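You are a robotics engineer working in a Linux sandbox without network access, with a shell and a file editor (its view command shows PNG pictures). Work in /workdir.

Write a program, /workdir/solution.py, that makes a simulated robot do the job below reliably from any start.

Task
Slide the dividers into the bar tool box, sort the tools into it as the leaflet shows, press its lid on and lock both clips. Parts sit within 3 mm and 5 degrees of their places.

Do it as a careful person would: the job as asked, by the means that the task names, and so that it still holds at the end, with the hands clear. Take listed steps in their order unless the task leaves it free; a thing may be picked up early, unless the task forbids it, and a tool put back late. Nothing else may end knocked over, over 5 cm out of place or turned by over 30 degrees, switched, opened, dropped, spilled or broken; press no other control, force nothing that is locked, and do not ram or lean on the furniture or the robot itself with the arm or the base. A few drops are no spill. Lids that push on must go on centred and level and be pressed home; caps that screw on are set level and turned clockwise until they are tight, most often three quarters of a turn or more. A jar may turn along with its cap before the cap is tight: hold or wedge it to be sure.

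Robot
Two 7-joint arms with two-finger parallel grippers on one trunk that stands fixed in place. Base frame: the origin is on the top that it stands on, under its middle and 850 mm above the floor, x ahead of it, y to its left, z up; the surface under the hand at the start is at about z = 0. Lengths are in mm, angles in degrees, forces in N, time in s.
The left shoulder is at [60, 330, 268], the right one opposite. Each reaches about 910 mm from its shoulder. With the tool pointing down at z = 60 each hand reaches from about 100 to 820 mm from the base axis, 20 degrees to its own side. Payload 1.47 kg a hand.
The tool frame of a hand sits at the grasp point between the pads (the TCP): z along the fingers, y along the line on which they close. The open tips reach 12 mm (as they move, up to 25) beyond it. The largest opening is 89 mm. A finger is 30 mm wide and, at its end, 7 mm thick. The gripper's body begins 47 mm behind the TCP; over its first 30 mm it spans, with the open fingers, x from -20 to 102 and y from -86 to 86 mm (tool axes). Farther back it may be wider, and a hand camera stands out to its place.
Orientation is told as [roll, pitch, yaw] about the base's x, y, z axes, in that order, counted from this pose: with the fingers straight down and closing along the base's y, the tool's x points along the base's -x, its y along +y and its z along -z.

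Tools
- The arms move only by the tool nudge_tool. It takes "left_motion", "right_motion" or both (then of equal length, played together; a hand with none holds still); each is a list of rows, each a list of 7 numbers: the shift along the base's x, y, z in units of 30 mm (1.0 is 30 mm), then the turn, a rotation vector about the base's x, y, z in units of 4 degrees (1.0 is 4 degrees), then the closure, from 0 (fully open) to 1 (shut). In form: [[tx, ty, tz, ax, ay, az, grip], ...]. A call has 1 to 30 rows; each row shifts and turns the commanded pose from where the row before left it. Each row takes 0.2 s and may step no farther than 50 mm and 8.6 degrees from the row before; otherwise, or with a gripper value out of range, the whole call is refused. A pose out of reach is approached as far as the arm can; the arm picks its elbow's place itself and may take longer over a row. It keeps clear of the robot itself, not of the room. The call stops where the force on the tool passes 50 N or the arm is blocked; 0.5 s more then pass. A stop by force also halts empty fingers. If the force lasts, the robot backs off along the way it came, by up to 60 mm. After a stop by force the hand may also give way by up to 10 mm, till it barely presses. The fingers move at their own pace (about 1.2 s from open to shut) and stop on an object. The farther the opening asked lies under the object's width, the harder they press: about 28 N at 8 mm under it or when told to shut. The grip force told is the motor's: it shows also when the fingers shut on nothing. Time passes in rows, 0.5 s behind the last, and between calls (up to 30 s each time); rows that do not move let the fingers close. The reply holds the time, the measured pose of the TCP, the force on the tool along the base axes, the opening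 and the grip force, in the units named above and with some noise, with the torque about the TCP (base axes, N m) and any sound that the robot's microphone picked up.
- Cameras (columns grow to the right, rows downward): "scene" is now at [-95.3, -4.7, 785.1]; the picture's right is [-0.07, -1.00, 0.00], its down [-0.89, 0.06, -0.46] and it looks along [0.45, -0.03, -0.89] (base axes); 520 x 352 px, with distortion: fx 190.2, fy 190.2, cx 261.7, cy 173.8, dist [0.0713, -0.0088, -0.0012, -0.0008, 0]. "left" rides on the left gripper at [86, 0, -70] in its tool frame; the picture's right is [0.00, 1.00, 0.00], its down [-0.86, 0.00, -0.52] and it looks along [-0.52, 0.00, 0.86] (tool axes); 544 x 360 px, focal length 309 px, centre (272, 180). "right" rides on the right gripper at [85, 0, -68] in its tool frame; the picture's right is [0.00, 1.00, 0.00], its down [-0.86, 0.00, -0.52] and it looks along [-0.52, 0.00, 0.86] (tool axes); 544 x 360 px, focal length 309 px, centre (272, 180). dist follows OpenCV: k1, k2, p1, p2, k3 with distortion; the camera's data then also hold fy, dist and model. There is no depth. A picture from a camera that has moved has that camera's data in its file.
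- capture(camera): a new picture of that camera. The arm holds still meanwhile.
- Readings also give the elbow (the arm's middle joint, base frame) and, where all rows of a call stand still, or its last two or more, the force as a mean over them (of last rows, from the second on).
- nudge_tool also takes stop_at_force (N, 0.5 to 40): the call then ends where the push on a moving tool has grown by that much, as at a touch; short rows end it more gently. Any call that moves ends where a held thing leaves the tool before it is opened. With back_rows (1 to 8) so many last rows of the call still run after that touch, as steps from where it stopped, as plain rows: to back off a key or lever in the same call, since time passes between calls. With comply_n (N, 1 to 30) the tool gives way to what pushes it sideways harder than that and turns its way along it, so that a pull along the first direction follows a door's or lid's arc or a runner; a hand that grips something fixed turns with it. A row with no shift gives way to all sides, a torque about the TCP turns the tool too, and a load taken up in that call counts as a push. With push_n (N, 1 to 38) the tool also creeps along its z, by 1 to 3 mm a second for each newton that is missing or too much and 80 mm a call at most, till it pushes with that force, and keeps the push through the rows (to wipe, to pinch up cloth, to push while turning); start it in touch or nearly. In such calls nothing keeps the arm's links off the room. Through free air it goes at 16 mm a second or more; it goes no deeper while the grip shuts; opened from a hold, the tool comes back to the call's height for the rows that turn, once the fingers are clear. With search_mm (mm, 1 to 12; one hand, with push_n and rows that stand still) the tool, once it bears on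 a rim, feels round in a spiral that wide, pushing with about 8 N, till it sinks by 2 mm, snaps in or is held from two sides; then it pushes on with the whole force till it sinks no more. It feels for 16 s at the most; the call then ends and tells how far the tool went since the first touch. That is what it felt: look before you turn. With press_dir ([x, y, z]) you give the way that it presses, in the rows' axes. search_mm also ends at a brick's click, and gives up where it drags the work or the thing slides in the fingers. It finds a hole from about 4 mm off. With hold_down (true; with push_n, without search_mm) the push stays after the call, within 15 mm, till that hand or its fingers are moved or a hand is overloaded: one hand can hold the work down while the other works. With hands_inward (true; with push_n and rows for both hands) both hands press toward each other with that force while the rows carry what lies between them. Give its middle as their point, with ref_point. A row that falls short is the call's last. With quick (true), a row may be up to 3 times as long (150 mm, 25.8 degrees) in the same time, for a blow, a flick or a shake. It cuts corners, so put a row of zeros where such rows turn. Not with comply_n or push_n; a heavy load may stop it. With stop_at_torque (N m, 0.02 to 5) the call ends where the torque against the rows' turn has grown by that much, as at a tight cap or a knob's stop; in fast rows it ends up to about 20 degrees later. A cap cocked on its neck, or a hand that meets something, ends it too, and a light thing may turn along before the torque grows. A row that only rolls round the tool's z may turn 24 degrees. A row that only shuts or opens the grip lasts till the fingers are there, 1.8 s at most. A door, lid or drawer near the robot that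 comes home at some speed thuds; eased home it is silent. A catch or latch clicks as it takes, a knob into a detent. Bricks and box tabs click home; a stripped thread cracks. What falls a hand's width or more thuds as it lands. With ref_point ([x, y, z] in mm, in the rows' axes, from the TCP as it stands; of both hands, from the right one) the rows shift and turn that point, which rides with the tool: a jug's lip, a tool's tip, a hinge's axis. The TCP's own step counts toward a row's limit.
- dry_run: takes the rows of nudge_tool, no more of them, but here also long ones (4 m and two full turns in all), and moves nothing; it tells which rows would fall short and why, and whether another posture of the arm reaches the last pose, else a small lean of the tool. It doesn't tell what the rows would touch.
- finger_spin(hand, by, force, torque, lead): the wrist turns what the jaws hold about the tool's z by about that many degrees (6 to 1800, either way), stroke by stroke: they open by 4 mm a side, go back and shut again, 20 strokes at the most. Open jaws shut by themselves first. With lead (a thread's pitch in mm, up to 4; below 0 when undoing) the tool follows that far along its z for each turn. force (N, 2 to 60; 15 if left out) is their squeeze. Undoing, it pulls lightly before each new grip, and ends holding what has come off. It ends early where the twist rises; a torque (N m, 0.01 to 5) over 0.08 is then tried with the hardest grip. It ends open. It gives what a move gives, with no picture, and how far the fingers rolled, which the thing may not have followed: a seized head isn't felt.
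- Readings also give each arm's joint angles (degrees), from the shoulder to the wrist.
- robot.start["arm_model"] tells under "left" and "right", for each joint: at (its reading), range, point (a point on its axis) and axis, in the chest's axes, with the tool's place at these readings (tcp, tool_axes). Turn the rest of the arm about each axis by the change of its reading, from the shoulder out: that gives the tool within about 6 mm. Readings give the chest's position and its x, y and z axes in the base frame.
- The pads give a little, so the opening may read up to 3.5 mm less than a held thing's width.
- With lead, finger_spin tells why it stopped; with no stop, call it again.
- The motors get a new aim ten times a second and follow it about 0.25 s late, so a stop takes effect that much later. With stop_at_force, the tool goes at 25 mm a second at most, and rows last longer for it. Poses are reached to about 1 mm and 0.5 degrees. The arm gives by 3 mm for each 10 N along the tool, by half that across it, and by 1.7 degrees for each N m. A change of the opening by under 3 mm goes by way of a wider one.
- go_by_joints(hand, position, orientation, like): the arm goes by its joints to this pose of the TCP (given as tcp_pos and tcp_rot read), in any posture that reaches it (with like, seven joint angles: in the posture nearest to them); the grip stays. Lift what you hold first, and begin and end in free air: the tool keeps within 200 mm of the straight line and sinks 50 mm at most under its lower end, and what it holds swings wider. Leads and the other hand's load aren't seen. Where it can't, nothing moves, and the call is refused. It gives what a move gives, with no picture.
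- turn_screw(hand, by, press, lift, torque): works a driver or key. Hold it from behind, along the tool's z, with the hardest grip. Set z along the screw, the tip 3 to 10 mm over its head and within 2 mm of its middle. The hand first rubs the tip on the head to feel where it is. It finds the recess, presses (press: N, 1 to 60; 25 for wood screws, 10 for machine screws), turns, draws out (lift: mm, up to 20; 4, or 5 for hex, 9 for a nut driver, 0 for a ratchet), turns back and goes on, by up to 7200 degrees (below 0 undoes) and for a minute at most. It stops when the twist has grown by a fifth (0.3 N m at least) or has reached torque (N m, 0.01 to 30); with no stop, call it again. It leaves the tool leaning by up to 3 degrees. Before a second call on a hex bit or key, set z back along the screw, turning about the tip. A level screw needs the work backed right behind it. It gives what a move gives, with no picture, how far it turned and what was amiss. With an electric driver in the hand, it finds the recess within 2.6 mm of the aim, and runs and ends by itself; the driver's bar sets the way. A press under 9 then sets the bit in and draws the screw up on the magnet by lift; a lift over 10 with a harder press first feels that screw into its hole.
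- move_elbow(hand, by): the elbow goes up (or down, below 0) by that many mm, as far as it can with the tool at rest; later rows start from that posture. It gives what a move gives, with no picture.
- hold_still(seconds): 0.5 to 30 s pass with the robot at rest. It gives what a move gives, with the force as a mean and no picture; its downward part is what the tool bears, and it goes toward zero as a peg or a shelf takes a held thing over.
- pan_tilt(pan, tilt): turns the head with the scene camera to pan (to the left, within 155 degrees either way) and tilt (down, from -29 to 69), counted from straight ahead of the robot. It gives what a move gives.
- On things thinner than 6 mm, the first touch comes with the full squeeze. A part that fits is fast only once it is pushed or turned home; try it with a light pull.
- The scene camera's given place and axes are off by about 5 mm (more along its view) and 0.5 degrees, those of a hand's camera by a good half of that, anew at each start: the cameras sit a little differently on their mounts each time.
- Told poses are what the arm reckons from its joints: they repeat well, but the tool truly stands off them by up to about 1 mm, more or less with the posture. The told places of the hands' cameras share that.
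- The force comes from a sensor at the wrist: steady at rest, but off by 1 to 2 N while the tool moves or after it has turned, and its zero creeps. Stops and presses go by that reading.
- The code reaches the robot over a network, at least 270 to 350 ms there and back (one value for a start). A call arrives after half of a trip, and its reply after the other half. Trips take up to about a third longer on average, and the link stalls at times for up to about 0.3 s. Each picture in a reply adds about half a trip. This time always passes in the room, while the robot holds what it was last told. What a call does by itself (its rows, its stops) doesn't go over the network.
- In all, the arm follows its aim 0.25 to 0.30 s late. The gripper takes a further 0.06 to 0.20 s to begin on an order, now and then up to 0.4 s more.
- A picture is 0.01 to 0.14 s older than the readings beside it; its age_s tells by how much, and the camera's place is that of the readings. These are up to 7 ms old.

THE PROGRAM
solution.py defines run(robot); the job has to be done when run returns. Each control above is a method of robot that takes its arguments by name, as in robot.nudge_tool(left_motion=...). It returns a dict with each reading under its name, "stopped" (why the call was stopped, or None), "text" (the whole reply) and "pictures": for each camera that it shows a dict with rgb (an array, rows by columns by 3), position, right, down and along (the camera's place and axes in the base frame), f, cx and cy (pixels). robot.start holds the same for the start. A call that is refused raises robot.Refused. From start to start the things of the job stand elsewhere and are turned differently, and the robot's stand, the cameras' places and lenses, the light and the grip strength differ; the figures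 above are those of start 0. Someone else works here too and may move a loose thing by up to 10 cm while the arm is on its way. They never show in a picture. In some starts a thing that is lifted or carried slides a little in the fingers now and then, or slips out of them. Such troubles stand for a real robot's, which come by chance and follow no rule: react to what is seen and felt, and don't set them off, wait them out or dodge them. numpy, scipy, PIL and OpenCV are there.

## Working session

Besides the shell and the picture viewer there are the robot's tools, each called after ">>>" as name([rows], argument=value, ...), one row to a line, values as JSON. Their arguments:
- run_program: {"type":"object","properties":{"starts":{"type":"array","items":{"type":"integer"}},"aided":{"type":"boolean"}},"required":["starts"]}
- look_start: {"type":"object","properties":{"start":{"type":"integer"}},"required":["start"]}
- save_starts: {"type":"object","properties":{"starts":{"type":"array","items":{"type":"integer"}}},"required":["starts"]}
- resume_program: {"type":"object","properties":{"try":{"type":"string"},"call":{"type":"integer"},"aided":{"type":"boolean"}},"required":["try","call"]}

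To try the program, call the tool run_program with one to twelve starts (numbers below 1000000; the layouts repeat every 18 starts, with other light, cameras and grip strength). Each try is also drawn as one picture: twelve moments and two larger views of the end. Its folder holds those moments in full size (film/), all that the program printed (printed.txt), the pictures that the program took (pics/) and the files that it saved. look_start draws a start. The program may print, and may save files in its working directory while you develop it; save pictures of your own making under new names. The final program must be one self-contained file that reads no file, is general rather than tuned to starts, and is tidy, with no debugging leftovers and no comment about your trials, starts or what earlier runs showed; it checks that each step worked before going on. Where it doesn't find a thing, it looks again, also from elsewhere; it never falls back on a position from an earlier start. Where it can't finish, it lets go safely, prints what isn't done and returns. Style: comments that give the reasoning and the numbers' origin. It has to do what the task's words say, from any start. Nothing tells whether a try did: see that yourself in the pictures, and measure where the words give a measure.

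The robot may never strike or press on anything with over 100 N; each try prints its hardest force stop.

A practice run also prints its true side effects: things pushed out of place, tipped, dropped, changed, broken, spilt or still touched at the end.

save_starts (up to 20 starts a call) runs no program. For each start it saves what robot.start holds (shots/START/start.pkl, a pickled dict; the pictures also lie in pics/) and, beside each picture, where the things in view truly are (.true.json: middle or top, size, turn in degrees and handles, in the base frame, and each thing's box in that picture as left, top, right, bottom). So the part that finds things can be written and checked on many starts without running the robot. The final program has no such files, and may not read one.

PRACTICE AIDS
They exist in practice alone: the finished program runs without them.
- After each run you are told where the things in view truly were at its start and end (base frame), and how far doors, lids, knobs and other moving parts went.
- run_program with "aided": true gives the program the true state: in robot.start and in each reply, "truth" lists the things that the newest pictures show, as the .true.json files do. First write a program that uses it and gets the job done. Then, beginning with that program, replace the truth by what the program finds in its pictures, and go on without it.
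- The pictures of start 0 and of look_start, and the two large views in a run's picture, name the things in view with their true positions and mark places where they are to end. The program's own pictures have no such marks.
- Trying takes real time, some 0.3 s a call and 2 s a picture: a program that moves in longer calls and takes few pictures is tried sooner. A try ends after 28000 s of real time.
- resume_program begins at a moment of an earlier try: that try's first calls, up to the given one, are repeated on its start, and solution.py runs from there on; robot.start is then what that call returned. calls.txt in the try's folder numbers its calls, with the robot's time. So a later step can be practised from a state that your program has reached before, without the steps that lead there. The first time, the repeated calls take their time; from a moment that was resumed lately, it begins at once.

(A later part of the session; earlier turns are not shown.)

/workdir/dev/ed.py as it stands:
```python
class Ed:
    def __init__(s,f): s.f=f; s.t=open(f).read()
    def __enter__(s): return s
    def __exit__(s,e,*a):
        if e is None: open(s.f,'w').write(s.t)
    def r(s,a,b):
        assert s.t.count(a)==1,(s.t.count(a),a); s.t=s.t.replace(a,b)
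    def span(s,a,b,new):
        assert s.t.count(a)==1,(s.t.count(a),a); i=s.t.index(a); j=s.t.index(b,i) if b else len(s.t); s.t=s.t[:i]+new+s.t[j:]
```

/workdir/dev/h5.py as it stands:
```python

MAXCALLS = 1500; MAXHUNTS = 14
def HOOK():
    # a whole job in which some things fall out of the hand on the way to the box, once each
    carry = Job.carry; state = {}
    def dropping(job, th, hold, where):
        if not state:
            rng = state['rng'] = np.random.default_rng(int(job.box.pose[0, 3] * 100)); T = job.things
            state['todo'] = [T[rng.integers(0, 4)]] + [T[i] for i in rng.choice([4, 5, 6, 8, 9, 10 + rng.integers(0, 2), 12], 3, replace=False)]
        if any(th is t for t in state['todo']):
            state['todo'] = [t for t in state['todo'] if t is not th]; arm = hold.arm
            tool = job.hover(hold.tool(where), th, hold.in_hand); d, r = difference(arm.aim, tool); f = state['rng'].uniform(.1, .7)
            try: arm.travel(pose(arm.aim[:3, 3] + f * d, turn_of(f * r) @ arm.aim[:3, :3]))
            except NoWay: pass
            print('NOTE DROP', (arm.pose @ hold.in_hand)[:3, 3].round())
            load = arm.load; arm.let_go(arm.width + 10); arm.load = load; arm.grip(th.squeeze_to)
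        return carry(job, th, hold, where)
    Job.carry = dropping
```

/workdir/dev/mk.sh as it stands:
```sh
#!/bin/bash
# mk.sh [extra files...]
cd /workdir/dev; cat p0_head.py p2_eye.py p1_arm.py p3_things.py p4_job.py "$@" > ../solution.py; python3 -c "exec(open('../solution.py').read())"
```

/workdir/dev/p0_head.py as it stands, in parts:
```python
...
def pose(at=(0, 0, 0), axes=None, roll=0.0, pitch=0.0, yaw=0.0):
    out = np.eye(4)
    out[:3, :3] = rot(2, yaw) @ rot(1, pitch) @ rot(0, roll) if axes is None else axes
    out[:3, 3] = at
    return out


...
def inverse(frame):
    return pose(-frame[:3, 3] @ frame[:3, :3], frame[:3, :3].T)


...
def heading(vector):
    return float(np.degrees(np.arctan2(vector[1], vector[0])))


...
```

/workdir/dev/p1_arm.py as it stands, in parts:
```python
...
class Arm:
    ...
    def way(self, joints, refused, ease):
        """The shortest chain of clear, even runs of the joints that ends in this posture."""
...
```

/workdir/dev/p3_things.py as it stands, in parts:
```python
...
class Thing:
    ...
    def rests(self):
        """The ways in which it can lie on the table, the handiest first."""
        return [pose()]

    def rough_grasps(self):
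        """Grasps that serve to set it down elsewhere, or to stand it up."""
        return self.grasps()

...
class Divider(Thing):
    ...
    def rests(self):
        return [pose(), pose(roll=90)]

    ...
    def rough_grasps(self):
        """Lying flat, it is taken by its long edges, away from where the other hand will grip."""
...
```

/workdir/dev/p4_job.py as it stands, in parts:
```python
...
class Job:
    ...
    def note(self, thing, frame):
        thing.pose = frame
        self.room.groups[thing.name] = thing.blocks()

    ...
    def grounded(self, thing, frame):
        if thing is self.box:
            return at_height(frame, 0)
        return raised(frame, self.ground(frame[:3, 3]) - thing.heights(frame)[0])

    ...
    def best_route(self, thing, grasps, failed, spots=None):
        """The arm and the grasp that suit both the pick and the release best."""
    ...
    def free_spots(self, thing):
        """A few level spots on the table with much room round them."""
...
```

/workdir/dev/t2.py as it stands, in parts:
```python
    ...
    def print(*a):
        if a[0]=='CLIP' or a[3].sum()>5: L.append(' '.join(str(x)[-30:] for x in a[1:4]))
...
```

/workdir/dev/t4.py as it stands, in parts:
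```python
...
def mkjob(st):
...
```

```bash
cd /workdir/dev; cat > /tmp/q.py <<'E'
import sys; sys.path.insert(0,'/workdir/dev')
from t4 import *
for st,i in ((8,4),(1,4),(11,5)):
  job=mkjob(st)
  for th in job.things[:i]: job.note(th,job.box.pose@th.place); th.packed=True
  th=job.things[i]
  for s in job.free_spots(th):
   for R in th.rests()[1:]:
    L=[]
    for yaw in range(0,360,45):
        F=job.grounded(th,pose(s,yaw=yaw)@R); job.note(th,F); th.fallen=True
        spots=[inverse(job.box.pose)@job.grounded(th,pose(s,yaw=y)) for y in range(0,360,45)]
        r=job.best_route(th,th.rough_grasps(),[],spots); L.append('%d:%.0f%s'%(round(heading(F[:,2])),r.cost,r.arm.name[0] if r.arm else ''))
    print(st,s,*L)
E
python3 /tmp/q.py | cut -c1-200 | head -50
```

```text
8 [380 280   5] -90:4l -45:6l 0:20l 45:inf 90:3l 135:21l 180:inf -135:5l
8 [380 280   5] 0:22l 45:inf 90:3l 135:28l 180:inf -135:6r -90:3l -45:5l
8 [340 120   5] -90:inf -45:7r 0:inf 45:7l 90:7l 135:9r 180:16r -135:inf
8 [340 120   5] 0:9l 45:6l 90:6l 135:9r 180:9r -135:inf -90:inf -45:6l
8 [380 440   5] -90:2r -45:4l 0:inf 45:inf 90:6l 135:4l 180:inf -135:3r
8 [380 440   5] 0:inf 45:inf 90:6l 135:4l 180:inf -135:3r -90:2r -45:4l
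1 [260 120   5] -90:inf -45:6r 0:4r 45:4r 90:5r 135:inf 180:6r -135:8l
1 [260 120   5] 0:4r 45:3r 90:3r 135:inf 180:5r -135:7l -90:inf -45:6r
1 [260 280   5] -90:5l -45:3r 0:6l 45:5l 90:7l 135:inf 180:inf -135:16l
1 [260 280   5] 0:6l 45:4l 90:7l 135:inf 180:inf -135:12l -90:4l -45:3r
1 [400 380   5] -90:8l -45:4l 0:inf 45:inf 90:6l 135:17l 180:inf -135:6r
1 [400 380   5] 0:inf 45:inf 90:6l 135:15l 180:inf -135:5r -90:6l -45:3l
11 [280 280   5] 0:8l 45:4l 90:4l 135:17l 180:52l -135:8l -90:6r -45:3r
11 [240 440   5] 0:6l 45:4l 90:4l 135:5l 180:17l -135:47l -90:6l -45:3l
11 [ 400 -180    5] 0:inf 45:9r 90:inf 135:inf 180:18r -135:12r -90:10r -45:10r
```

```bash
cd /workdir/dev; python3 - <<'E'
from ed import Ed
with Ed('p4_job.py') as e:
    e.r("""            # If it cannot be stood up at once, it is first laid with its top toward the robot.
            frames = [pose(yaw=yaw) @ rest for yaw in range(0, 360, 45)]
            frames = [frame for frame in frames if frame[0, 2] + abs(frame[1, 2]) < 0.1]
""", """            # If it cannot be stood up at once, it is at least laid down another way.
            frames = [pose(yaw=yaw) @ rest for yaw in range(0, 360, 45)]
            frames = [frame for frame in frames
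                      if not rank or frame[:, 2] @ thing.pose[:, 2] < 0.5 and frame[0, 2] > -0.5]
""")
E
(FALL=1 timeout 570 python3 fake.py 8 > /tmp/fa.txt 2>&1; FALL=2 timeout 300 python3 fake.py 1 >> /tmp/fa.txt 2>&1 ) & FALL=2 timeout 570 python3 fake.py 11 > /tmp/fb.txt 2>&1; wait; cat /tmp/fa.txt /tmp/fb.txt | uniq | cut -c1-500 | head -40; bash mk.sh dbg.py h5.py
```

```text
8 49s calls 415 ref 0 views 10 | lo90 | le90 | ri90 | sh90 | ch90 x2 | st90 | cu180 | cu90 | right clip: the right arm finds no clear way to [151.  80. 153.]
1 57s calls 398 ref 0 views 10 | lo90 | le90 | ri90 | sh90 | ch90 x2 | sticker roll: no hand can get at the sticker roll x12 | !!!sticker roll: no hand can get at the sticker roll[-169.  100.   29.]90 | cup 1: the left arm finds no clear way to [316.  72. 153.] | cu74 x2
11 86s calls 430 ref 0 views 10 | lo90 | le90 | ri90 | sh90 | ch90 x2 | st90 x2 | cu180 x6 | cup 1: the left arm finds no clear way to [235. 162. 146.] x5 | cu90
```

>>> run_program(starts=[36,38,40,42,43,47], aided=true)

```text
start 36: the program ran to its end; ended at 388 s after 218 calls; force stops 0; side effects: none; picture: runs/036_start36/film.png
truly, at the start (base frame, mm): bar tool box middle [333.0, -66.0, 43.0], turned -90.0 degrees; long divider middle [345.0, 371.0, 34.0], turned 0.0 degrees; cross divider middle [420.0, 331.0, 34.0], turned 0.0 degrees; cross divider middle [270.0, 331.0, 34.0], turned 0.0 degrees; short divider middle [250.0, 291.0, 34.0], turned 0.0 degrees; sticker roll middle [270.0, 237.0, 26.0], turned -90.0 degrees; spare charger middle [511.0, 55.0, 29.0], turned 47.0 degrees; cased whisk middle [564.0, 282.0, 53.0], turned -8.0 degrees; straw bundle middle [336.0, -253.0, 15.0], turned -5.0 degrees; straw bundle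 middle [319.0, -290.0, 15.0], turned -5.0 degrees; small measuring cup middle [87.0, 31.0, 24.0], turned -180.0 degrees; small measuring cup middle [301.0, 447.0, 24.0], turned 71.0 degrees; small measuring cup middle [461.0, 136.0, 30.0], turned -79.0 degrees; tool box lid middle [314.0, -410.0, 24.0], turned -5.0 degrees; left lid clip middle [333.0, 73.0, 58.0], turned to 149.5 degrees (shut 0.0, open 150.0); right lid clip middle [333.0, -204.0, 58.0], turned to 149.5 degrees (shut 0.0, open 150.0)
truly, at the end (base frame, mm): bar tool box middle [334.0, -63.0, 43.0], turned -90.0 degrees; long divider middle [376.0, -64.0, 32.0], turned -90.0 degrees; cross divider middle [348.0, 98.0, 28.0], turned 0.0 degrees; cross divider middle [270.0, 331.0, 34.0], turned 0.0 degrees; short divider middle [250.0, 291.0, 34.0], turned 0.0 degrees; sticker roll middle [270.0, 237.0, 26.0], turned -90.0 degrees; spare charger middle [511.0, 55.0, 29.0], turned 47.0 degrees; cased whisk middle [564.0, 282.0, 53.0], turned -8.0 degrees; straw bundle middle [336.0, -253.0, 15.0], turned -5.0 degrees; straw bundle middle [319.0, -290.0, 15.0], turned -5.0 degrees; small measuring cup middle [87.0, 31.0, 24.0], turned -180.0 degrees; small measuring cup middle [301.0, 447.0, 24.0], turned 71.0 degrees; small measuring cup middle [461.0, 136.0, 30.0], turned -79.0 degrees; tool box lid middle [314.0, -410.0, 24.0], turned -5.0 degrees; water pitcher lid middle [616.0, 488.0, 288.0], turned -111.0 degrees; right tool tray middle [317.0, -374.0, 5.0], turned -95.0 degrees
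truly, parts that move: left lid clip turns from 0 (shut) to 150 (open) degrees: 149.5 at the start, 149.5 to 149.5 on the way, 149.5 at the end; right lid clip turns from 0 (shut) to 150 (open) degrees: 149.5 at the start, 149.5 to 149.5 on the way, 149.5 at the end

start 38: the program ran to its end; ended at 849 s after 401 calls; force stops 0; side effects: none; picture: runs/036_start38/film.png
truly, at the start (base frame, mm): bar tool box middle [310.0, -167.0, 43.0], turned -84.0 degrees; long divider middle [357.0, 286.0, 34.0], turned 1.0 degrees; cross divider middle [432.0, 247.0, 34.0], turned 1.0 degrees; cross divider middle [282.0, 245.0, 34.0], turned 1.0 degrees; short divider middle [262.0, 205.0, 34.0], turned 1.0 degrees; sticker roll middle [146.0, 170.0, 20.0], turned -56.0 degrees; spare charger middle [101.0, -58.0, 29.0], turned -84.0 degrees; cased whisk middle [377.0, 183.0, 59.0], turned 7.0 degrees; straw bundle middle [326.0, -348.0, 15.0], turned -1.0 degrees; straw bundle middle [312.0, -385.0, 15.0], turned -1.0 degrees; small measuring cup middle [273.0, 53.0, 30.0], turned 41.0 degrees; small measuring cup middle [477.0, 52.0, 30.0], turned -110.0 degrees; small measuring cup middle [507.0, -116.0, 24.0], turned 1.0 degrees; tool box lid middle [316.0, -505.0, 24.0], turned -1.0 degrees; left lid clip middle [295.0, -29.0, 58.0], turned to 149.5 degrees (shut 0.0, open 150.0); right lid clip middle [325.0, -304.0, 58.0], turned to 149.5 degrees (shut 0.0, open 150.0)
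truly, at the end (base frame, mm): bar tool box middle [309.0, -166.0, 43.0], turned -84.0 degrees; long divider middle [350.0, -163.0, 32.0], turned -84.0 degrees; cross divider middle [279.0, -130.0, 32.0], turned -174.0 degrees; cross divider middle [289.0, -210.0, 32.0], turned 6.0 degrees; short divider middle [275.0, -89.0, 32.0], turned -84.0 degrees; sticker roll middle [146.0, 170.0, 20.0], turned -56.0 degrees; spare charger middle [252.0, -78.0, 33.0], turned -94.0 degrees; cased whisk middle [377.0, 184.0, 59.0], turned 7.0 degrees; straw bundle middle [326.0, -348.0, 15.0], turned -1.0 degrees; straw bundle middle [312.0, -385.0, 15.0], turned -1.0 degrees; small measuring cup middle [272.0, 54.0, 30.0], turned 41.0 degrees; small measuring cup middle [476.0, 53.0, 30.0], turned -110.0 degrees; small measuring cup middle [507.0, -116.0, 24.0], turned 1.0 degrees; tool box lid middle [316.0, -505.0, 24.0], turned -1.0 degrees; right tool tray middle [317.0, -469.0, 5.0], turned -91.0 degrees; water pitcher lid middle [616.0, 388.0, 288.0], turned -111.0 degrees
truly, parts that move: left lid clip turns from 0 (shut) to 150 (open) degrees: 149.5 at the start, 149.5 to 149.9 on the way, 149.9 at the end; right lid clip turns from 0 (shut) to 150 (open) degrees: 149.5 at the start, 149.5 to 149.9 on the way, 149.9 at the end; middle bench drawer slides from 0 (shut) to 340 (open) mm: 0 at the start, 0 to 0 on the way, 0 at the end

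start 40: the program ran to its end; ended at 490 s after 273 calls; force stops 0; side effects: none; picture: runs/036_start40/film.png
truly, at the start (base frame, mm): bar tool box middle [317.0, -15.0, 43.0], turned 91.0 degrees; long divider middle [345.0, 421.0, 34.0], turned 0.0 degrees; cross divider middle [420.0, 381.0, 34.0], turned 0.0 degrees; cross divider middle [270.0, 381.0, 34.0], turned 0.0 degrees; short divider middle [250.0, 341.0, 34.0], turned 0.0 degrees; sticker roll middle [368.0, 536.0, 20.0], turned -54.0 degrees; spare charger middle [451.0, 216.0, 35.0], turned -39.0 degrees; cased whisk middle [262.0, 536.0, 53.0], turned -115.0 degrees; straw bundle middle [310.0, -202.0, 15.0], turned 0.0 degrees; straw bundle middle [296.0, -240.0, 15.0], turned 0.0 degrees; small measuring cup middle [233.0, 256.0, 30.0], turned 5.0 degrees; small measuring cup middle [70.0, 82.0, 24.0], turned -75.0 degrees; small measuring cup middle [485.0, 74.0, 24.0], turned 111.0 degrees; tool box lid middle [301.0, -360.0, 24.0], turned 0.0 degrees; tool box leaflet middle [644.0, 45.0, 133.0], turned -91.0 degrees; right lid clip middle [315.0, 123.0, 58.0], turned to 149.6 degrees (shut 0.0, open 150.0)
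truly, at the end (base frame, mm): bar tool box middle [316.0, -16.0, 43.0], turned 92.0 degrees; long divider middle [274.0, -18.0, 32.0], turned -88.0 degrees; cross divider middle [343.0, -56.0, 32.0], turned 2.0 degrees; cross divider middle [339.0, 25.0, 32.0], turned -178.0 degrees; short divider middle [278.0, 214.0, 33.0], turned -26.0 degrees; sticker roll middle [368.0, 536.0, 20.0], turned -54.0 degrees; spare charger middle [451.0, 216.0, 35.0], turned -39.0 degrees; cased whisk middle [262.0, 536.0, 53.0], turned -115.0 degrees; straw bundle middle [310.0, -202.0, 15.0], turned 0.0 degrees; straw bundle middle [296.0, -240.0, 15.0], turned 0.0 degrees; small measuring cup middle [233.0, 257.0, 30.0], turned 5.0 degrees; small measuring cup middle [70.0, 82.0, 24.0], turned -75.0 degrees; small measuring cup middle [485.0, 74.0, 24.0], turned 111.0 degrees; tool box lid middle [301.0, -360.0, 24.0], turned 0.0 degrees; water pitcher lid middle [616.0, 538.0, 288.0], turned -111.0 degrees
truly, parts that move: right lid clip turns from 0 (shut) to 150 (open) degrees: 149.6 at the start, 149.6 to 149.7 on the way, 149.7 at the end; left lid clip turns from 0 (shut) to 150 (open) degrees: 149.6 at the start, 149.6 to 149.7 on the way, 149.7 at the end; pocket scale tare key slides from 0 (shut) to 2 (open) mm: -0 at the start, -0 to -0 on the way, -0 at the end

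start 42: the program ran to its end; ended at 1009 s after 536 calls; force stops 0; side effects: none; picture: runs/036_start42/film.png
truly, at the start (base frame, mm): bar tool box middle [356.0, -80.0, 43.0], turned -15.0 degrees; long divider middle [345.0, 371.0, 34.0], turned 0.0 degrees; cross divider middle [420.0, 331.0, 34.0], turned 0.0 degrees; cross divider middle [270.0, 331.0, 34.0], turned 0.0 degrees; short divider middle [250.0, 291.0, 34.0], turned 0.0 degrees; sticker roll middle [350.0, 276.0, 26.0], turned -2.0 degrees; spare charger middle [316.0, 89.0, 29.0], turned 60.0 degrees; cased whisk middle [568.0, 266.0, 53.0], turned 127.0 degrees; straw bundle middle [350.0, -247.0, 15.0], turned -1.0 degrees; straw bundle middle [335.0, -285.0, 15.0], turned -1.0 degrees; small measuring cup middle [220.0, 96.0, 24.0], turned 177.0 degrees; small measuring cup middle [125.0, 123.0, 24.0], turned 35.0 degrees; small measuring cup middle [470.0, 147.0, 30.0], turned -166.0 degrees; tool box lid middle [339.0, -405.0, 24.0], turned -1.0 degrees; right lid clip middle [490.0, -116.0, 58.0], turned to 149.6 degrees (shut 0.0, open 150.0); water pitcher lid middle [616.0, 488.0, 288.0], turned -111.0 degrees
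truly, at the end (base frame, mm): bar tool box middle [352.0, -82.0, 43.0], turned -15.0 degrees; long divider middle [363.0, -41.0, 32.0], turned -15.0 degrees; cross divider middle [307.0, -95.0, 32.0], turned -105.0 degrees; cross divider middle [385.0, -115.0, 32.0], turned -104.0 degrees; short divider middle [268.0, -85.0, 32.0], turned -15.0 degrees; sticker roll middle [259.0, -117.0, 24.0], turned -166.0 degrees; spare charger middle [276.0, -53.0, 33.0], turned -15.0 degrees; cased whisk middle [568.0, 266.0, 53.0], turned 127.0 degrees; straw bundle middle [350.0, -247.0, 15.0], turned -1.0 degrees; straw bundle middle [335.0, -285.0, 15.0], turned -1.0 degrees; small measuring cup middle [220.0, 96.0, 24.0], turned 177.0 degrees; small measuring cup middle [125.0, 123.0, 24.0], turned 35.0 degrees; small measuring cup middle [391.0, -28.0, 80.0], turned 108.0 degrees; tool box lid middle [339.0, -405.0, 24.0], turned -1.0 degrees; water pitcher lid middle [616.0, 488.0, 288.0], turned -111.0 degrees
truly, parts that move: right lid clip turns from 0 (shut) to 150 (open) degrees: 149.6 at the start, 149.6 to 149.8 on the way, 149.8 at the end; left lid clip turns from 0 (shut) to 150 (open) degrees: 149.6 at the start, 149.6 to 149.8 on the way, 149.8 at the end; middle bench drawer slides from 0 (shut) to 340 (open) mm: 0 at the start, 0 to 0 on the way, 0 at the end

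start 43: the program ran to its end; ended at 1479 s after 746 calls; force stops 0; side effects: none; picture: runs/036_start43/film.png
truly, at the start (base frame, mm): bar tool box middle [259.0, -118.0, 43.0], turned 179.0 degrees; long divider middle [345.0, 371.0, 34.0], turned 0.0 degrees; cross divider middle [420.0, 331.0, 34.0], turned 0.0 degrees; cross divider middle [270.0, 331.0, 34.0], turned 0.0 degrees; short divider middle [250.0, 291.0, 34.0], turned 0.0 degrees; sticker roll middle [352.0, 467.0, 20.0], turned -120.0 degrees; spare charger middle [541.0, 241.0, 29.0], turned 157.0 degrees; cased whisk middle [388.0, 184.0, 59.0], turned 93.0 degrees; straw bundle middle [358.0, -257.0, 15.0], turned 1.0 degrees; straw bundle middle [345.0, -295.0, 15.0], turned 1.0 degrees; small measuring cup middle [98.0, 150.0, 24.0], turned 124.0 degrees; small measuring cup middle [288.0, 50.0, 24.0], turned 112.0 degrees; small measuring cup middle [485.0, -78.0, 24.0], turned 94.0 degrees; tool box lid middle [353.0, -415.0, 24.0], turned 1.0 degrees; left lid clip middle [398.0, -120.0, 58.0], turned to 149.6 degrees (shut 0.0, open 150.0); tool box leaflet middle [643.0, -50.0, 133.0], turned -92.0 degrees
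truly, at the end (base frame, mm): bar tool box middle [281.0, -92.0, 43.0], turned 158.0 degrees; long divider middle [266.0, -131.0, 32.0], turned -22.0 degrees; cross divider middle [328.0, -83.0, 32.0], turned -111.0 degrees; cross divider middle [253.0, -54.0, 32.0], turned -111.0 degrees; short divider middle [365.0, -98.0, 32.0], turned 158.0 degrees; sticker roll middle [377.0, -66.0, 24.0], turned 125.0 degrees; spare charger middle [354.0, -128.0, 33.0], turned 159.0 degrees; cased whisk middle [214.0, -38.0, 31.0], turned -21.0 degrees; straw bundle middle [258.0, -146.0, 13.0], turned 158.0 degrees; straw bundle middle [251.0, -166.0, 13.0], turned 158.0 degrees; small measuring cup middle [291.0, -68.0, 56.0], turned 157.0 degrees; small measuring cup middle [290.0, -68.0, 42.0], turned 1.0 degrees; small measuring cup middle [291.0, -68.0, 28.0], turned 77.0 degrees; tool box lid middle [281.0, -92.0, 97.0], turned -22.0 degrees; water pitcher lid middle [616.0, 488.0, 288.0], turned -111.0 degrees
truly, parts that move: left lid clip turns from 0 (shut) to 150 (open) degrees: 149.6 at the start, -0 to 150 on the way, -0 at the end; right lid clip turns from 0 (shut) to 150 (open) degrees: 149.6 at the start, -0 to 150 on the way, -0 at the end; middle bench drawer slides from 0 (shut) to 340 (open) mm: 0 at the start, 0 to 0 on the way, 0 at the end

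start 47: the program ran to its end; ended at 486 s after 274 calls; force stops 0; side effects: none; picture: runs/036_start47/film.png
truly, at the start (base frame, mm): bar tool box middle [217.0, -91.0, 43.0], turned -96.0 degrees; long divider middle [307.0, 336.0, 34.0], turned 1.0 degrees; cross divider middle [383.0, 298.0, 34.0], turned 1.0 degrees; cross divider middle [233.0, 294.0, 34.0], turned 1.0 degrees; short divider middle [214.0, 254.0, 34.0], turned 1.0 degrees; sticker roll middle [110.0, 206.0, 20.0], turned 0.0 degrees; spare charger middle [388.0, 136.0, 35.0], turned 149.0 degrees; cased whisk middle [400.0, -48.0, 53.0], turned -71.0 degrees; straw bundle middle [285.0, -302.0, 15.0], turned 2.0 degrees; straw bundle middle [272.0, -340.0, 15.0], turned 2.0 degrees; small measuring cup middle [228.0, 114.0, 30.0], turned 14.0 degrees; small measuring cup middle [434.0, 245.0, 30.0], turned 74.0 degrees; small measuring cup middle [313.0, 124.0, 30.0], turned -128.0 degrees; tool box lid middle [282.0, -460.0, 24.0], turned 2.0 degrees; tool box leaflet middle [591.0, -80.0, 133.0], turned -93.0 degrees; left tool tray middle [310.0, 220.0, 10.0], turned -89.0 degrees
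truly, at the end (base frame, mm): bar tool box middle [217.0, -90.0, 43.0], turned -96.0 degrees; long divider middle [259.0, -95.0, 32.0], turned -96.0 degrees; cross divider middle [195.0, -48.0, 32.0], turned -6.0 degrees; cross divider middle [200.0, -12.0, 19.0], turned 0.0 degrees; short divider middle [214.0, 254.0, 34.0], turned 1.0 degrees; sticker roll middle [110.0, 206.0, 20.0], turned 0.0 degrees; spare charger middle [388.0, 136.0, 35.0], turned 149.0 degrees; cased whisk middle [400.0, -48.0, 53.0], turned -71.0 degrees; straw bundle middle [285.0, -302.0, 15.0], turned 2.0 degrees; straw bundle middle [272.0, -340.0, 15.0], turned 2.0 degrees; small measuring cup middle [228.0, 114.0, 30.0], turned 14.0 degrees; small measuring cup middle [434.0, 245.0, 30.0], turned 74.0 degrees; small measuring cup middle [313.0, 124.0, 30.0], turned -128.0 degrees; tool box lid middle [282.0, -460.0, 24.0], turned 2.0 degrees; water pitcher lid middle [566.0, 438.0, 288.0], turned -111.0 degrees; right tool tray middle [280.0, -424.0, 5.0], turned -88.0 degrees
truly, parts that move: right lid clip turns from 0 (shut) to 150 (open) degrees: 149.6 at the start, 149.6 to 149.6 on the way, 149.6 at the end; left lid clip turns from 0 (shut) to 150 (open) degrees: 149.6 at the start, 149.6 to 149.6 on the way, 149.6 at the end; coffee scale tare key slides from 0 (shut) to 2 (open) mm: -0 at the start, -0 to -0 on the way, -0 at the end
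```

```bash
cd /workdir/dev; ./sum.py 36 | cut -c1-700
```

```text
== 36 {stok}{lon#46[1,1,0]}
   left cross#72|NOTE DROP [348. 100. 148.]|!Lost it slipped out of the left hand|HUNT left cross|NOTE exam 0.65 [349 100 26] err [ 1 2 -2] 4/0|NOTE exam 0.72 [348 98 28] err [0 0 0] 0/0|NOTE exam 0.45 [ 307 -257  34] err [ -41 -355  6] 0/0|NOTE exam 0.00|!NoWay no hand can get at the left cross x2|NOTE exam 0.65 [348 98 28] err [0 0 0] 0/0|!NoWay no hand can get at the left cross x2|NOTE exam 0.66 [348 98 28] err [0 0 0] 0/0|!NoWay no hand can get at the left cross x2|NOTE exam 0.65 [348 98 28] err [0 0 0] 0/0|!NoWay no hand can get at the left cross x2|NOTE exam 0.66 [348 98 28] err [0 0 0] 0/0|!NoWay no hand can get at the left cross x2|NOTE exam 0.65 [348 98 28] err [0 0 0] 0/0|!NoWay no
== 38 {stok}{lon#47[0,0,0]}
   left cross#75|NOTE DROP [412. 196. 147.]|!Lost it slipped out of the left hand|HUNT left cross|NOTE exam 0.92 [570 241  8] err [ 1 -1 1] 89/90|RELAY|NOTE handed right 2.7 [-23.3  0.  31.2]|I0.84[ 0.8 0  0.3] 0.4 t([1,0,0],0,0)
{rig#131[0,2,0]}
   short#159|REF|I0.83[ 0. -0.5 0.5] 0.2 t([1,0,0],0,0)

   charger#189|NOTE DROP [248. -78. 149.]|!Lost it slipped out of the left hand|!Trouble it is not to be seen near its place|HUNT charger|NOTE exam 0.63 [251 -76 33] err [-1 1 0] 0/0|RELAY|NOTE exam 0.63 [253 -77 33] err [1 0 0] 0/0|RELAY|L25.7|!Trouble it was not where it had been seen|NOTE exam 0.51 [252 -78 28] err [ 0 -1 -5] 4/0|NOTE exam 0.62 [252 -76 30] err [ 0 1 -3] 0/0|L30.3|!Trouble it was not where it had been seen|NOTE exam 0.67 [253 -78 32] err [ 1 -1 -1] 0/0|L29.0|!Trouble it was not where it had been seen|RELAY|NOTE exam 0.49 [252 -78 25] err [ 0 -1 -8] 2/0|RELAY|L34.6|!Trouble it was not where it had been seen|RELAY|NOTE exam 0.61 [253 -77 30] err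 [ 1 0 -3] 1/0|L31.1|!Trouble
== 40 {stok}{lon#45[1,0,0]}{lef#72[1,-1,0]}{rig#93[0,1,0]}
   short#116|NOTE DROP [276. 212. 148.]|!Lost it slipped out of the left hand|HUNT short|NOTE exam 0.00 x5|!Missing the short is nowhere to be seen|HUNT short|NOTE exam 0.00 x4|!Missing the short is nowhere to be seen|VERDICT {'short': ([312, 55, 2], 5, -28), 'charger': ([308, -151, 2], 0, -41), 'sticker roll': ([631, -12, -4], 0, 0), 'cup 1': ([84, -147, -4], 0, 0), 'cup 2': ([84, -147, -18], 0, 0), 'cup 3': ([84, -147, -32], 0, 0), 'whisk': ([472, 61, 22], 0, -27), 'white|real 581 cpu 36
== 42 {stok}{lon#45[1,0,0]}{lef#71[0,-1,0]}
   right cross#92|NOTE DROP [304. 195. 147.]|!Lost it slipped out of the left hand|HUNT right cross|NOTE exam 0.93 [303 195 34] err [-1 0 0] 0/0|NOTE exam 0.91 [305 194 34] err [ 1 -1 0] 0/0|I0.86[0.6 0. 0.3] 0.4 t([0,1,0],0,1)
{sho#138[1,1,0]}{cha#159[0,0,0]}
   sticker roll#179|NOTE DROP [308. 113. 141.]|!Lost it slipped out of the left hand|HUNT sticker roll|NOTE exam 0.99 [326 102 27] err [-1 0 1] 14/14|I0.91[-7.8 0.1 0 ] 0.0 t([-7,1,0],0,0)|I0.90[-0.5 0 0 ] 0.0 t([0,0,0],0,0)

   cup 1#232|NOTE DROP [397. -5. 144.]|!Lost it slipped out of the right hand|!Trouble it is not to be seen near its place|HUNT cup 1|NOTE exam 0.00|NOTE exam 0.46 [ 560 -137  23] err [ 169 -109 -57] 74/70|NOTE exam 0.00|NOTE exam 0.49 [ 560 -168  23] err [ 169 -140 -57] 74/70|!NoWay the left arm finds no clear way to [-35. 95. 123|!NoWay the left arm finds no clear way to [-47. 83. 125|!NoWay the left camera cannot be brought over [-6. 44. |NOTE exam 0.00|NOTE exam 0.35 [421 -26 47] err [ 30  2 -33] 95/70|NOTE exam 0.00|NOTE exam 0.41 [ 376 -281  52] err [ -15 -253 -28] 90/70|NOTE exam 0.00 x2|NOTE exam 0.48 [556 70 26] err [165 98 -54] 90/70|NOTE exam 0.00|!Missing the cup 1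 is nowhere to 
== 43 {stok}
   long#45|L39.7|L39.6|L39.5|L40.0|L38.9|!Trouble it does not go down into its place|L37.8|NOTE exam 0.94 [337 371 34] err [1 0 0] 0/0|L10.6|I0.92[0. 0.2 6.6] 0.1 t([1,1,0],0,0)|L10.2|I0.92[0. 0.2 0.2] 0.0 t([1,0,0],0,0)

   left cross#147|L6.9|I0.92[-0.4 0.  2.9] 0.2 t([0,-1,0],0,0)|L10.2|I0.92[-0.8 0  0.2] 0.3 t([0,0,0],0,0)

   right cross#179|NOTE DROP [236. 71. 148.]|!Lost it slipped out of the left hand|HUNT right cross|NOTE exam 0.91 [237 80  9] err [0 0 2] 88/90|RELAY|NOTE exam 0.84 [234 79  7] err [-3 -1 0] 90/90|RELAY|NOTE handed left 2.0 [ 1.7 0. 23.7]|I0.92[0.5 0. 0.7] 0.3 t([0,1,0],0,1)

   short#237|!Lost it slipped out of the right hand|HUNT short|NOTE exam 0.93 [248 292 34] err [-1 2 0] 0/4|NOTE exam 0.96 [247 289 34] err [-2 -1 0] 4/4|NOTE exam 0.92 [249 292 34] err [0 2 0] 0/4|NOTE exam 0.90 [248 290 34] err [-1 0 0] 0/4|I0.90[0  0.2 0.6] 0.1 t([2,0,0],0,0)
{cha#303[0,-2,0]}
   sticker roll#326|NOTE DROP [352. 268. 139.]|!Lost it slipped out of the left hand|HUNT sticker roll|NOTE exam 0.97 [349 218 26] err [0 0 0] 0/0|REF x12|!NoWay the right arm finds no clear way to [310. 216. 1|NOTE exam 0.86 [347 218 26] err [-2 0 0] 0/0|I0.97[-7.3 -0.6 0 ] 0.0 t([-6,-1,0],0,0)|I0.98[0 -1. -0.] 0.0 t([2,-1,0],0,0)

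   cup 1#396|!Lost it slipped out of the left hand|!Trouble it is not to be seen near its place|HUNT cup 1|NOTE exam 0.95 [448 -88 24] err [-1 0 0] 0/0|NOTE exam 0.91 [448 -88 24] err [-1 0 0] 0/0|I1.00[-0.4 -1.3 0 ] 0.0 t([-1,-1,0],0,0)
{cup#445[1,-1,0]}
   cup 3#469|NOTE box moved 0.62 0.53 0.27|I1.00[-0.4 -0.8 0 ] 0.0 t([0,-1,0],0,0)|NOTE room [22.9 25.2 0. ] [ 0.  0. -20.1]

   whisk#508|NOTE DROP [345. 110. 162.]|!Lost it slipped out of the left hand|HUNT whisk|NOTE exam 0.67 [444 158 33] err [0 0 0] 90/90|NOTE exam 0.69 [444 158 33] err [0 0 0] 90/90|NOTE exam 0.69 [443 157 33] err [-1 -1 0] 90/90|L9.7|I0.89[-6.7 -2.5 0 ] 0.4 t([-7,-2,0],90,0)|I0.89[ 1.4 -0.2 0 ] 0.3 t([1,0,0],90,1)

   white straws#570|I0.89[ 2.6 0.3 0 ] 0.7 t([2,-1,0],0,1)|I0.90[ 0.2 5.7 0 ] 0.5 t([0,-1,0],0,1)
{bla#601[1,1,0]}{cha#622[-1,-1,0]}
   sticker roll#624|I0.98[ 0.7 -1.1 0 ] 0.0 t([1,-2,0],0,0)
{cup#626[-1,-1,0]}{whi#628[1,0,0]}
   lid#630|NOTE DROP [ 321. -275. 138.]|!Lost it slipped out of the right hand|HUNT lid|NOTE exam 0.85 [ 320 -285  64] err [-1 0 -1] 25/25|L7.3|I0.90[ 0. 0. -0.] 0.0 t([0,0,0],0,0)

   right clip#670|CLIP True left 2.6 -1 [0. 0.]

   left clip#699|CLIP True right 2.5 1 [0. 0.]|VERDICT {} [-0.0, -0.0]|real 1958 cpu 87
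== 47 {stok}{lon#47[1,0,0]}
   left cross#73|L6.5|I0.87[ 0.2 0  2.5] 0.1 t([1,-1,0],0,0)

   right cross#99|NOTE DROP [206. 25. 148.]|!Lost it slipped out of the right hand|!Trouble it is not to be seen near its place|HUNT right cross|NOTE exam 0.00 x4|NOTE exam 0.54 [202 -23 54] err [ 7 25 22] 83/0|!Missing the right cross is nowhere to be seen|HUNT right cross|NOTE exam 0.00 x3|NOTE exam 0.57 [ 301 -308  61] err [ 106 -260  29] 21/0|!Missing the right cross is nowhere to be seen|VERDICT {'right cross': ([-80, -1, 0], 0, 0), 'short': ([-261, -13, 2], 0, 7), 'charger': ([-161, 139, 2], 0, -25), 'sticker roll': ([-203, -78, -4], 0, 0), 'cup 1': ([-204, 15, 2], 0, 0), 'cup 2': ([-204, 15, -12], 0, 0), 'cup 3': ([-204, 15, -26], 0, 0), 'wh|real 586 cpu 47
```

```bash
cd /workdir/dev; cat jlib.py v8.py; grep -n "REFUSED" ../runs/036_start43/log.txt | cut -c1-330 | head -5; ./lg 36 43 45 75 200 | head -60
```

```text
from vlib import *
for f in ('p3_things','p4_job'): exec(compile(open(f'/workdir/dev/{f}.py').read(), f, 'exec'))
import vlib
def sview(s, mount=None):
    h = hand_balls(s['w'])[:-6]
    if s.get('load') is not None: h = np.vstack([h, s['load']])
    return View(dict(s, rgb=rgb(s)), s['mount'] if mount is None else mount, place_balls(s['pose'], h))
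def tbox(s):
    t = [t for t in s['truth'] if t['name']=='bar tool box']
    return pose([*t[0]['centre'][:2],0], yaw=t[0]['yaw']) if t else None
def restore(run, st, call):
    class R: start=pickle.load(open('/workdir/shots/0/start.pkl','rb'))
    job=Job(R); s=pickle.load(open(f'/workdir/runs/{run:03d}_start{st}/state{call}.pkl','rb'))
    for t, d in zip(job.things + [job.box], s['things']): t.__dict__.update(d)
    job.room.__dict__.update(s['room']); job.trays = s['trays']
    return job
from jlib import *
TRUE = {'long': 'long divider', 'left': 'cross divider', 'righ': 'cross divider', 'shor': 'short divider', 'char': 'spare charger', 'stic': 'sticker roll', 'cup ': 'small measuring cup', 'whis': 'cased whisk', 'whit': 'straw bundle', 'blac': 'straw bundle', 'lid': 'tool box lid', 'box': 'bar tool box'}
def mk(st,S):
    class R: start=pickle.load(open('/workdir/shots/0/start.pkl','rb'))
    job=Job(R); job.note(job.box,S[-1]['box']); sv=[sview(s) for s in S[-10:] if s['tag'].startswith('survey')]
    job.trays=[f for _,f in detect(TRAY,TABLE_MIDDLE,sv,TABLE_REACH,np.arange(0,180,1.5))[:2]]
    return job,sv
if __name__=='__main__':
  for st in map(int,sys.argv[1:]):
    S=load(35,st); job,sv=mk(st,S)
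    for i,s in enumerate(S):
        if not s['tag'].startswith('close'): continue
        if not any(k in s['tag'] for k in os.environ.get('K','c').split(',')): continue
        th=[t for t in job.things if t.name==s['tag'][6:]][0]; v=sview(s); a=sview(S[i-1])
        t=min((t for t in s['truth'] if t['name']==TRUE[th.name[:4]]),key=lambda t:abs(v.project(np.array(t['centre']))-v.centre)); c=np.array(t['centre'])
        same=[np.array(x['centre']) for q in S[-10:] for x in q['truth'] if x['name']==t['name']]
        th.fallen=True; t0=time.time(); C=sorted(job.sightings(th,sv,TABLE_MIDDLE,TABLE_REACH),key=lambda o:-o[0]); t1=time.time()
        ok=lambda f:min([length((f[:3,3]-p)[:2]) for p in same],default=99)<15
        txt=' '.join(f"{'*' if length((f[:3,3]-c)[:2])<15 else '+' if ok(f) else ''}{sc:.2f}/{angle_between(f[:3,2],UP):.0f}".replace('0.','.') for sc,f in C[:4])
        D=[x for x in job.sightings(th,[a],pose(c),30) if length((x[1][:3,3]-c)[:2])<20]; D.sort(key=lambda o:-o[0])
        res='none'
        if D:
            V=[v]+([max(views_of(pose(c),sv,2),key=lambda w:angle_between(unit(w.told[:3,3]-c),unit(v.told[:3,3]-c)))] if min([length(c-p) for p in same],default=9)<1.5 else [a])
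            sc,f=max((pin_down(th,d[1],V) for d in D[:3]),key=lambda o:o[0]); res=f"{D[0][0]:.2f}->{sc:.2f} {(f[:3,3]-c).round().astype(int).tolist()} {angle_between(f[:3,2],UP):.0f}/{t['tilt']}"
        print(th.name[:8],st,f'{t1-t0:.0f}s',txt,'|',res,flush=True)
463:   REFUSED go_by_joints it found no way there; nothing moved {'hand': 'right', 'position': [310.28445495096315, 216.45693591020557, 127.81806723356307], 'orientation': [0.09158400185765843, 31.12567572194764, -179.8479759793254], 'like': [58.67786132712556, 27.98317360311019, 18.20596039638545, 102.18520021625427, -50.148815
465:   REFUSED go_by_joints it found no way there; nothing moved {'hand': 'right', 'position': [310.28445495096315, 216.45693591020557, 127.81806723356307], 'orientation': [0.09158400185765843, 31.12567572194764, -179.8479759793254], 'like': [58.67786132712556, 27.98317360311019, 18.20596039638545, 102.18520021625427, -50.148815
467:   REFUSED go_by_joints it found no way there; nothing moved {'hand': 'right', 'position': [310.28445495096315, 216.45693591020557, 127.81806723356307], 'orientation': [0.09158400185765843, 31.12567572194764, -179.8479759793254], 'like': [58.67786132712556, 27.98317360311019, 18.20596039638545, 102.18520021625427, -50.148815
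469:   REFUSED go_by_joints it found no way there; nothing moved {'hand': 'right', 'position': [310.28445495096315, 216.45693591020557, 127.81806723356307], 'orientation': [0.09158400185765843, 31.12567572194764, -179.8479759793254], 'like': [58.67786132712556, 27.98317360311019, 18.20596039638545, 102.18520021625427, -50.148815
471:   REFUSED go_by_joints it found no way there; nothing moved {'hand': 'right', 'position': [310.28445495096315, 216.45693591020557, 127.81806723356307], 'orientation': [0.09158400185765843, 31.12567572194764, -179.8479759793254], 'like': [58.67786132712556, 27.98317360311019, 18.20596039638545, 102.18520021625427, -50.148815
SPOT charger True 0.89 0.53 0.49 0.48 [541. 240. 29.] err [-0.4 -1. 0. ] -0.5
SPOT sticker roll True 0.95 0.58 0.52 0.48 [353. 467. 20.] err [ 0.5 -0.3 0. ] -60
SPOT whisk True 0.85 0.43 0.33 0.32 [388. 184. 58.] err [-0.2 -0.5 -0.5] 87
SPOT white straws True 0.83 0.31 0.28 0.27 [ 343. -295. 15.] err [-2.4 0.2 0. ] 0.1
SPOT black straws True 0.72 0.45 0.42 0.40 [ 356. -254. 15.] err [-1.8 3.2 0. ] 2.2
SPOT lid True 0.89 0.50 0.49 0.33 [ 351. -413. 24.] err [-2.1 2.2 0. ] -0.1
SPOT cup 1 True 0.93 0.88 0.82 0.57 [484. -78. 24.] err [-0.6 0. 0. ] 86
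SPOT cup 2 True 0.93 0.88 0.82 0.57 [287. 50. 24.] err [-1.2 -0.1 0. ] 68
SPOT cup 3 True 0.93 0.88 0.82 0.57 [ 97. 151. 24.] err [-0.9 0.6 0. ] 56
STEP long divider call 45 cpu 16
CHOOSE long divider left 3.4 grasp 0 3 
#46 go_by r [230.2,-532.8,408.8] [0,0,129.8] F[-1.4,2.8,-0.9] w=88.8/0.1 q[-49,-38,0,120,0,98,1]
#47 go_by l [442,233.4,316.4] [9.5,17.1,153] F[0.5,-0.7,-0.1] w=88.8/0 q[3,-27,3,133,18,63,-30]
#48 go_by l [259.5,-80.6,215.7] [0.1,31.1,89] F[0.6,0.2,0.1] w=88.8/0 q[54,-16,6,145,38,28,-60]
SPOT box True 0.92 0.27 [ 258. -118. 0.] err [ -0.8 0.3 -43. ] 0
#50 go_by l [326.6,403.5,198.4] [-0.1,31.3,119.9] F[0.1,-0.1,0.2] w=88.8/0 q[-28,-38,-10,158,28,65,-109]
SPOT long divider True 0.97 0.86 [351. 370. 34.] err [ 6.4 -0.6 -0.5] -0.1
CHOOSE long divider left 3.2 grasp 0 3 
#52 l d=[0,0,0] [327.1,403.1,198.3] [0,31.2,119.9] F[0.1,-0.2,-0.3] w=16.8/0.1
#53 go_by l [351.3,369.9,179.7] [-0.1,-0.3,179.7] F[0.8,-0.1,0.1] w=16.8/0.1 q[-8,-32,0,154,0,58,-8]
#54 l d=[0.1,0.5,-71.8] [351.2,370.1,108.3] [0.1,0.3,179.8] F[0.9,-0.3,-0.1] w=16.5/0
STILL long divider True 1.00
#56 l {f4} d=[0.2,0.3,-42.4] [351.3,371.1,65.9] [0.1,0.2,-179.7] F[0,-0.1,-0.2] w=16.8/0.1
#57 l d=[0,0,0] [351.1,371,65.8] [0.1,0.2,-179.7] F[-0.1,0.1,-0.2] w=2.8/25
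#58 l d=[0,0,14] [351.3,370.8,79.9] [0.1,0.2,-179.7] F[0.1,0,-0.9] w=2.8/24.8
#59 l d=[0,0,100.2] [351.2,370.9,179.5] [0.2,0.2,-179.7] F[-0.4,0.5,-1] w=2.8/25
#60 go_by l [257.6,-158.7,180] [0,0,178.9] F[0,0.7,-0.9] w=2.8/24.6 q[52,14,17,108,-5,58,70] INHAND[-6,0,0] tilt 0/0
#62 l d=[0.7,-0.5,-8] [258.4,-159.5,172.3] [0.1,-4,179.3] F[-0.4,0.2,-0.8] w=2.8/24.8 INHAND[-5,0,0] tilt 4/4
#63 l {f3} d=[-0.1,0.3,-28.3] [257.8,-159.8,143.8] [0,-4,178.8] F[0,-0.3,-0.1] w=2.8/25.1 INHAND[-6,-1,0] tilt 4/4
#64 l d=[5.8,0.5,1.2] [263.9,-158.4,145.1] [0.1,-3.9,178.8] F[0.5,0.2,0] w=2.8/24.8 INHAND[-6,0,0] tilt 4/4
#65 l {f4} d=[-5,-0.8,-8.3] [260.8,-159.8,141.2] [0,-1.3,179.1] F[-0.2,-0.1,-0.9] w=2.8/24.5 INHAND[-6,0,0] tilt 2/1 FORCE
left 4.8
#66 l {f6} d=[-2.5,0.6,-81.4] [261.1,-159.8,99.6] [0.1,-0.6,179.1] F[1,-0.6,1.4] w=2.8/24.5 INHAND[-9,0,-5] tilt 21/1 FORCE
#67 l {f6} d=[-2.8,0.6,-39.8] [260.8,-159.1,99.4] [-0.1,-0.6,179] F[0.1,-0.7,1.5] w=2.8/25 INHAND[-10,0,-4] tilt 21/1 FORCE
left 39.7
#68 l d=[0,0,81.6] [260.3,-158.7,180.8] [-0.3,0.3,179.1] F[-0.3,-0.1,-0.9] w=2.8/25.2 INHAND[-9,0,-5] tilt 20/0
#69 go_by l [257.5,-161.4,180] [-0.1,-0.2,179.1] F[-0.2,-0.2,-0.7] w=2.8/24.6 q[52,14,17,108,-5,59,70] INHAND[-9,0,-4] tilt 20/0
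#71 l d=[0.8,0.2,-8] [258.1,-161.7,172.4] [0.2,-3.9,179] F[-0.6,-0.2,-0.3] w=2.8/25.1 INHAND[-8,-1,-4] tilt 24/4
#72 l {f3} d=[0.2,0.5,-28.4] [258.4,-160.8,143.3] [0.1,-3.8,179] F[0.1,0.4,-0.3] w=2.8/24.8 INHAND[-10,0,-4] tilt 24/4
#73 l d=[5.2,-0.5,1.7] [262.8,-161,145.3] [-0.4,-3.9,179] F[0.2,-0.1,-0.5] w=2.8/25.5 INHAND[-9,-1,-4] tilt 24/4
#74 l {f4} d=[-3.9,-0.2,-8.5] [259.2,-161.5,136.8] [0.1,-0.3,178.9] F[0,0.3,-0.3] w=2.8/24.5 INHAND[-9,0,-4] tilt 20/0
#75 l {f6} d=[-0.9,0.3,-77] [259.4,-161,99.5] [0.1,-0.6,179] F[1.2,0.7,1.2] w=2.8/25 INHAND[-9,0,-5] tilt 21/1 FORCE
```

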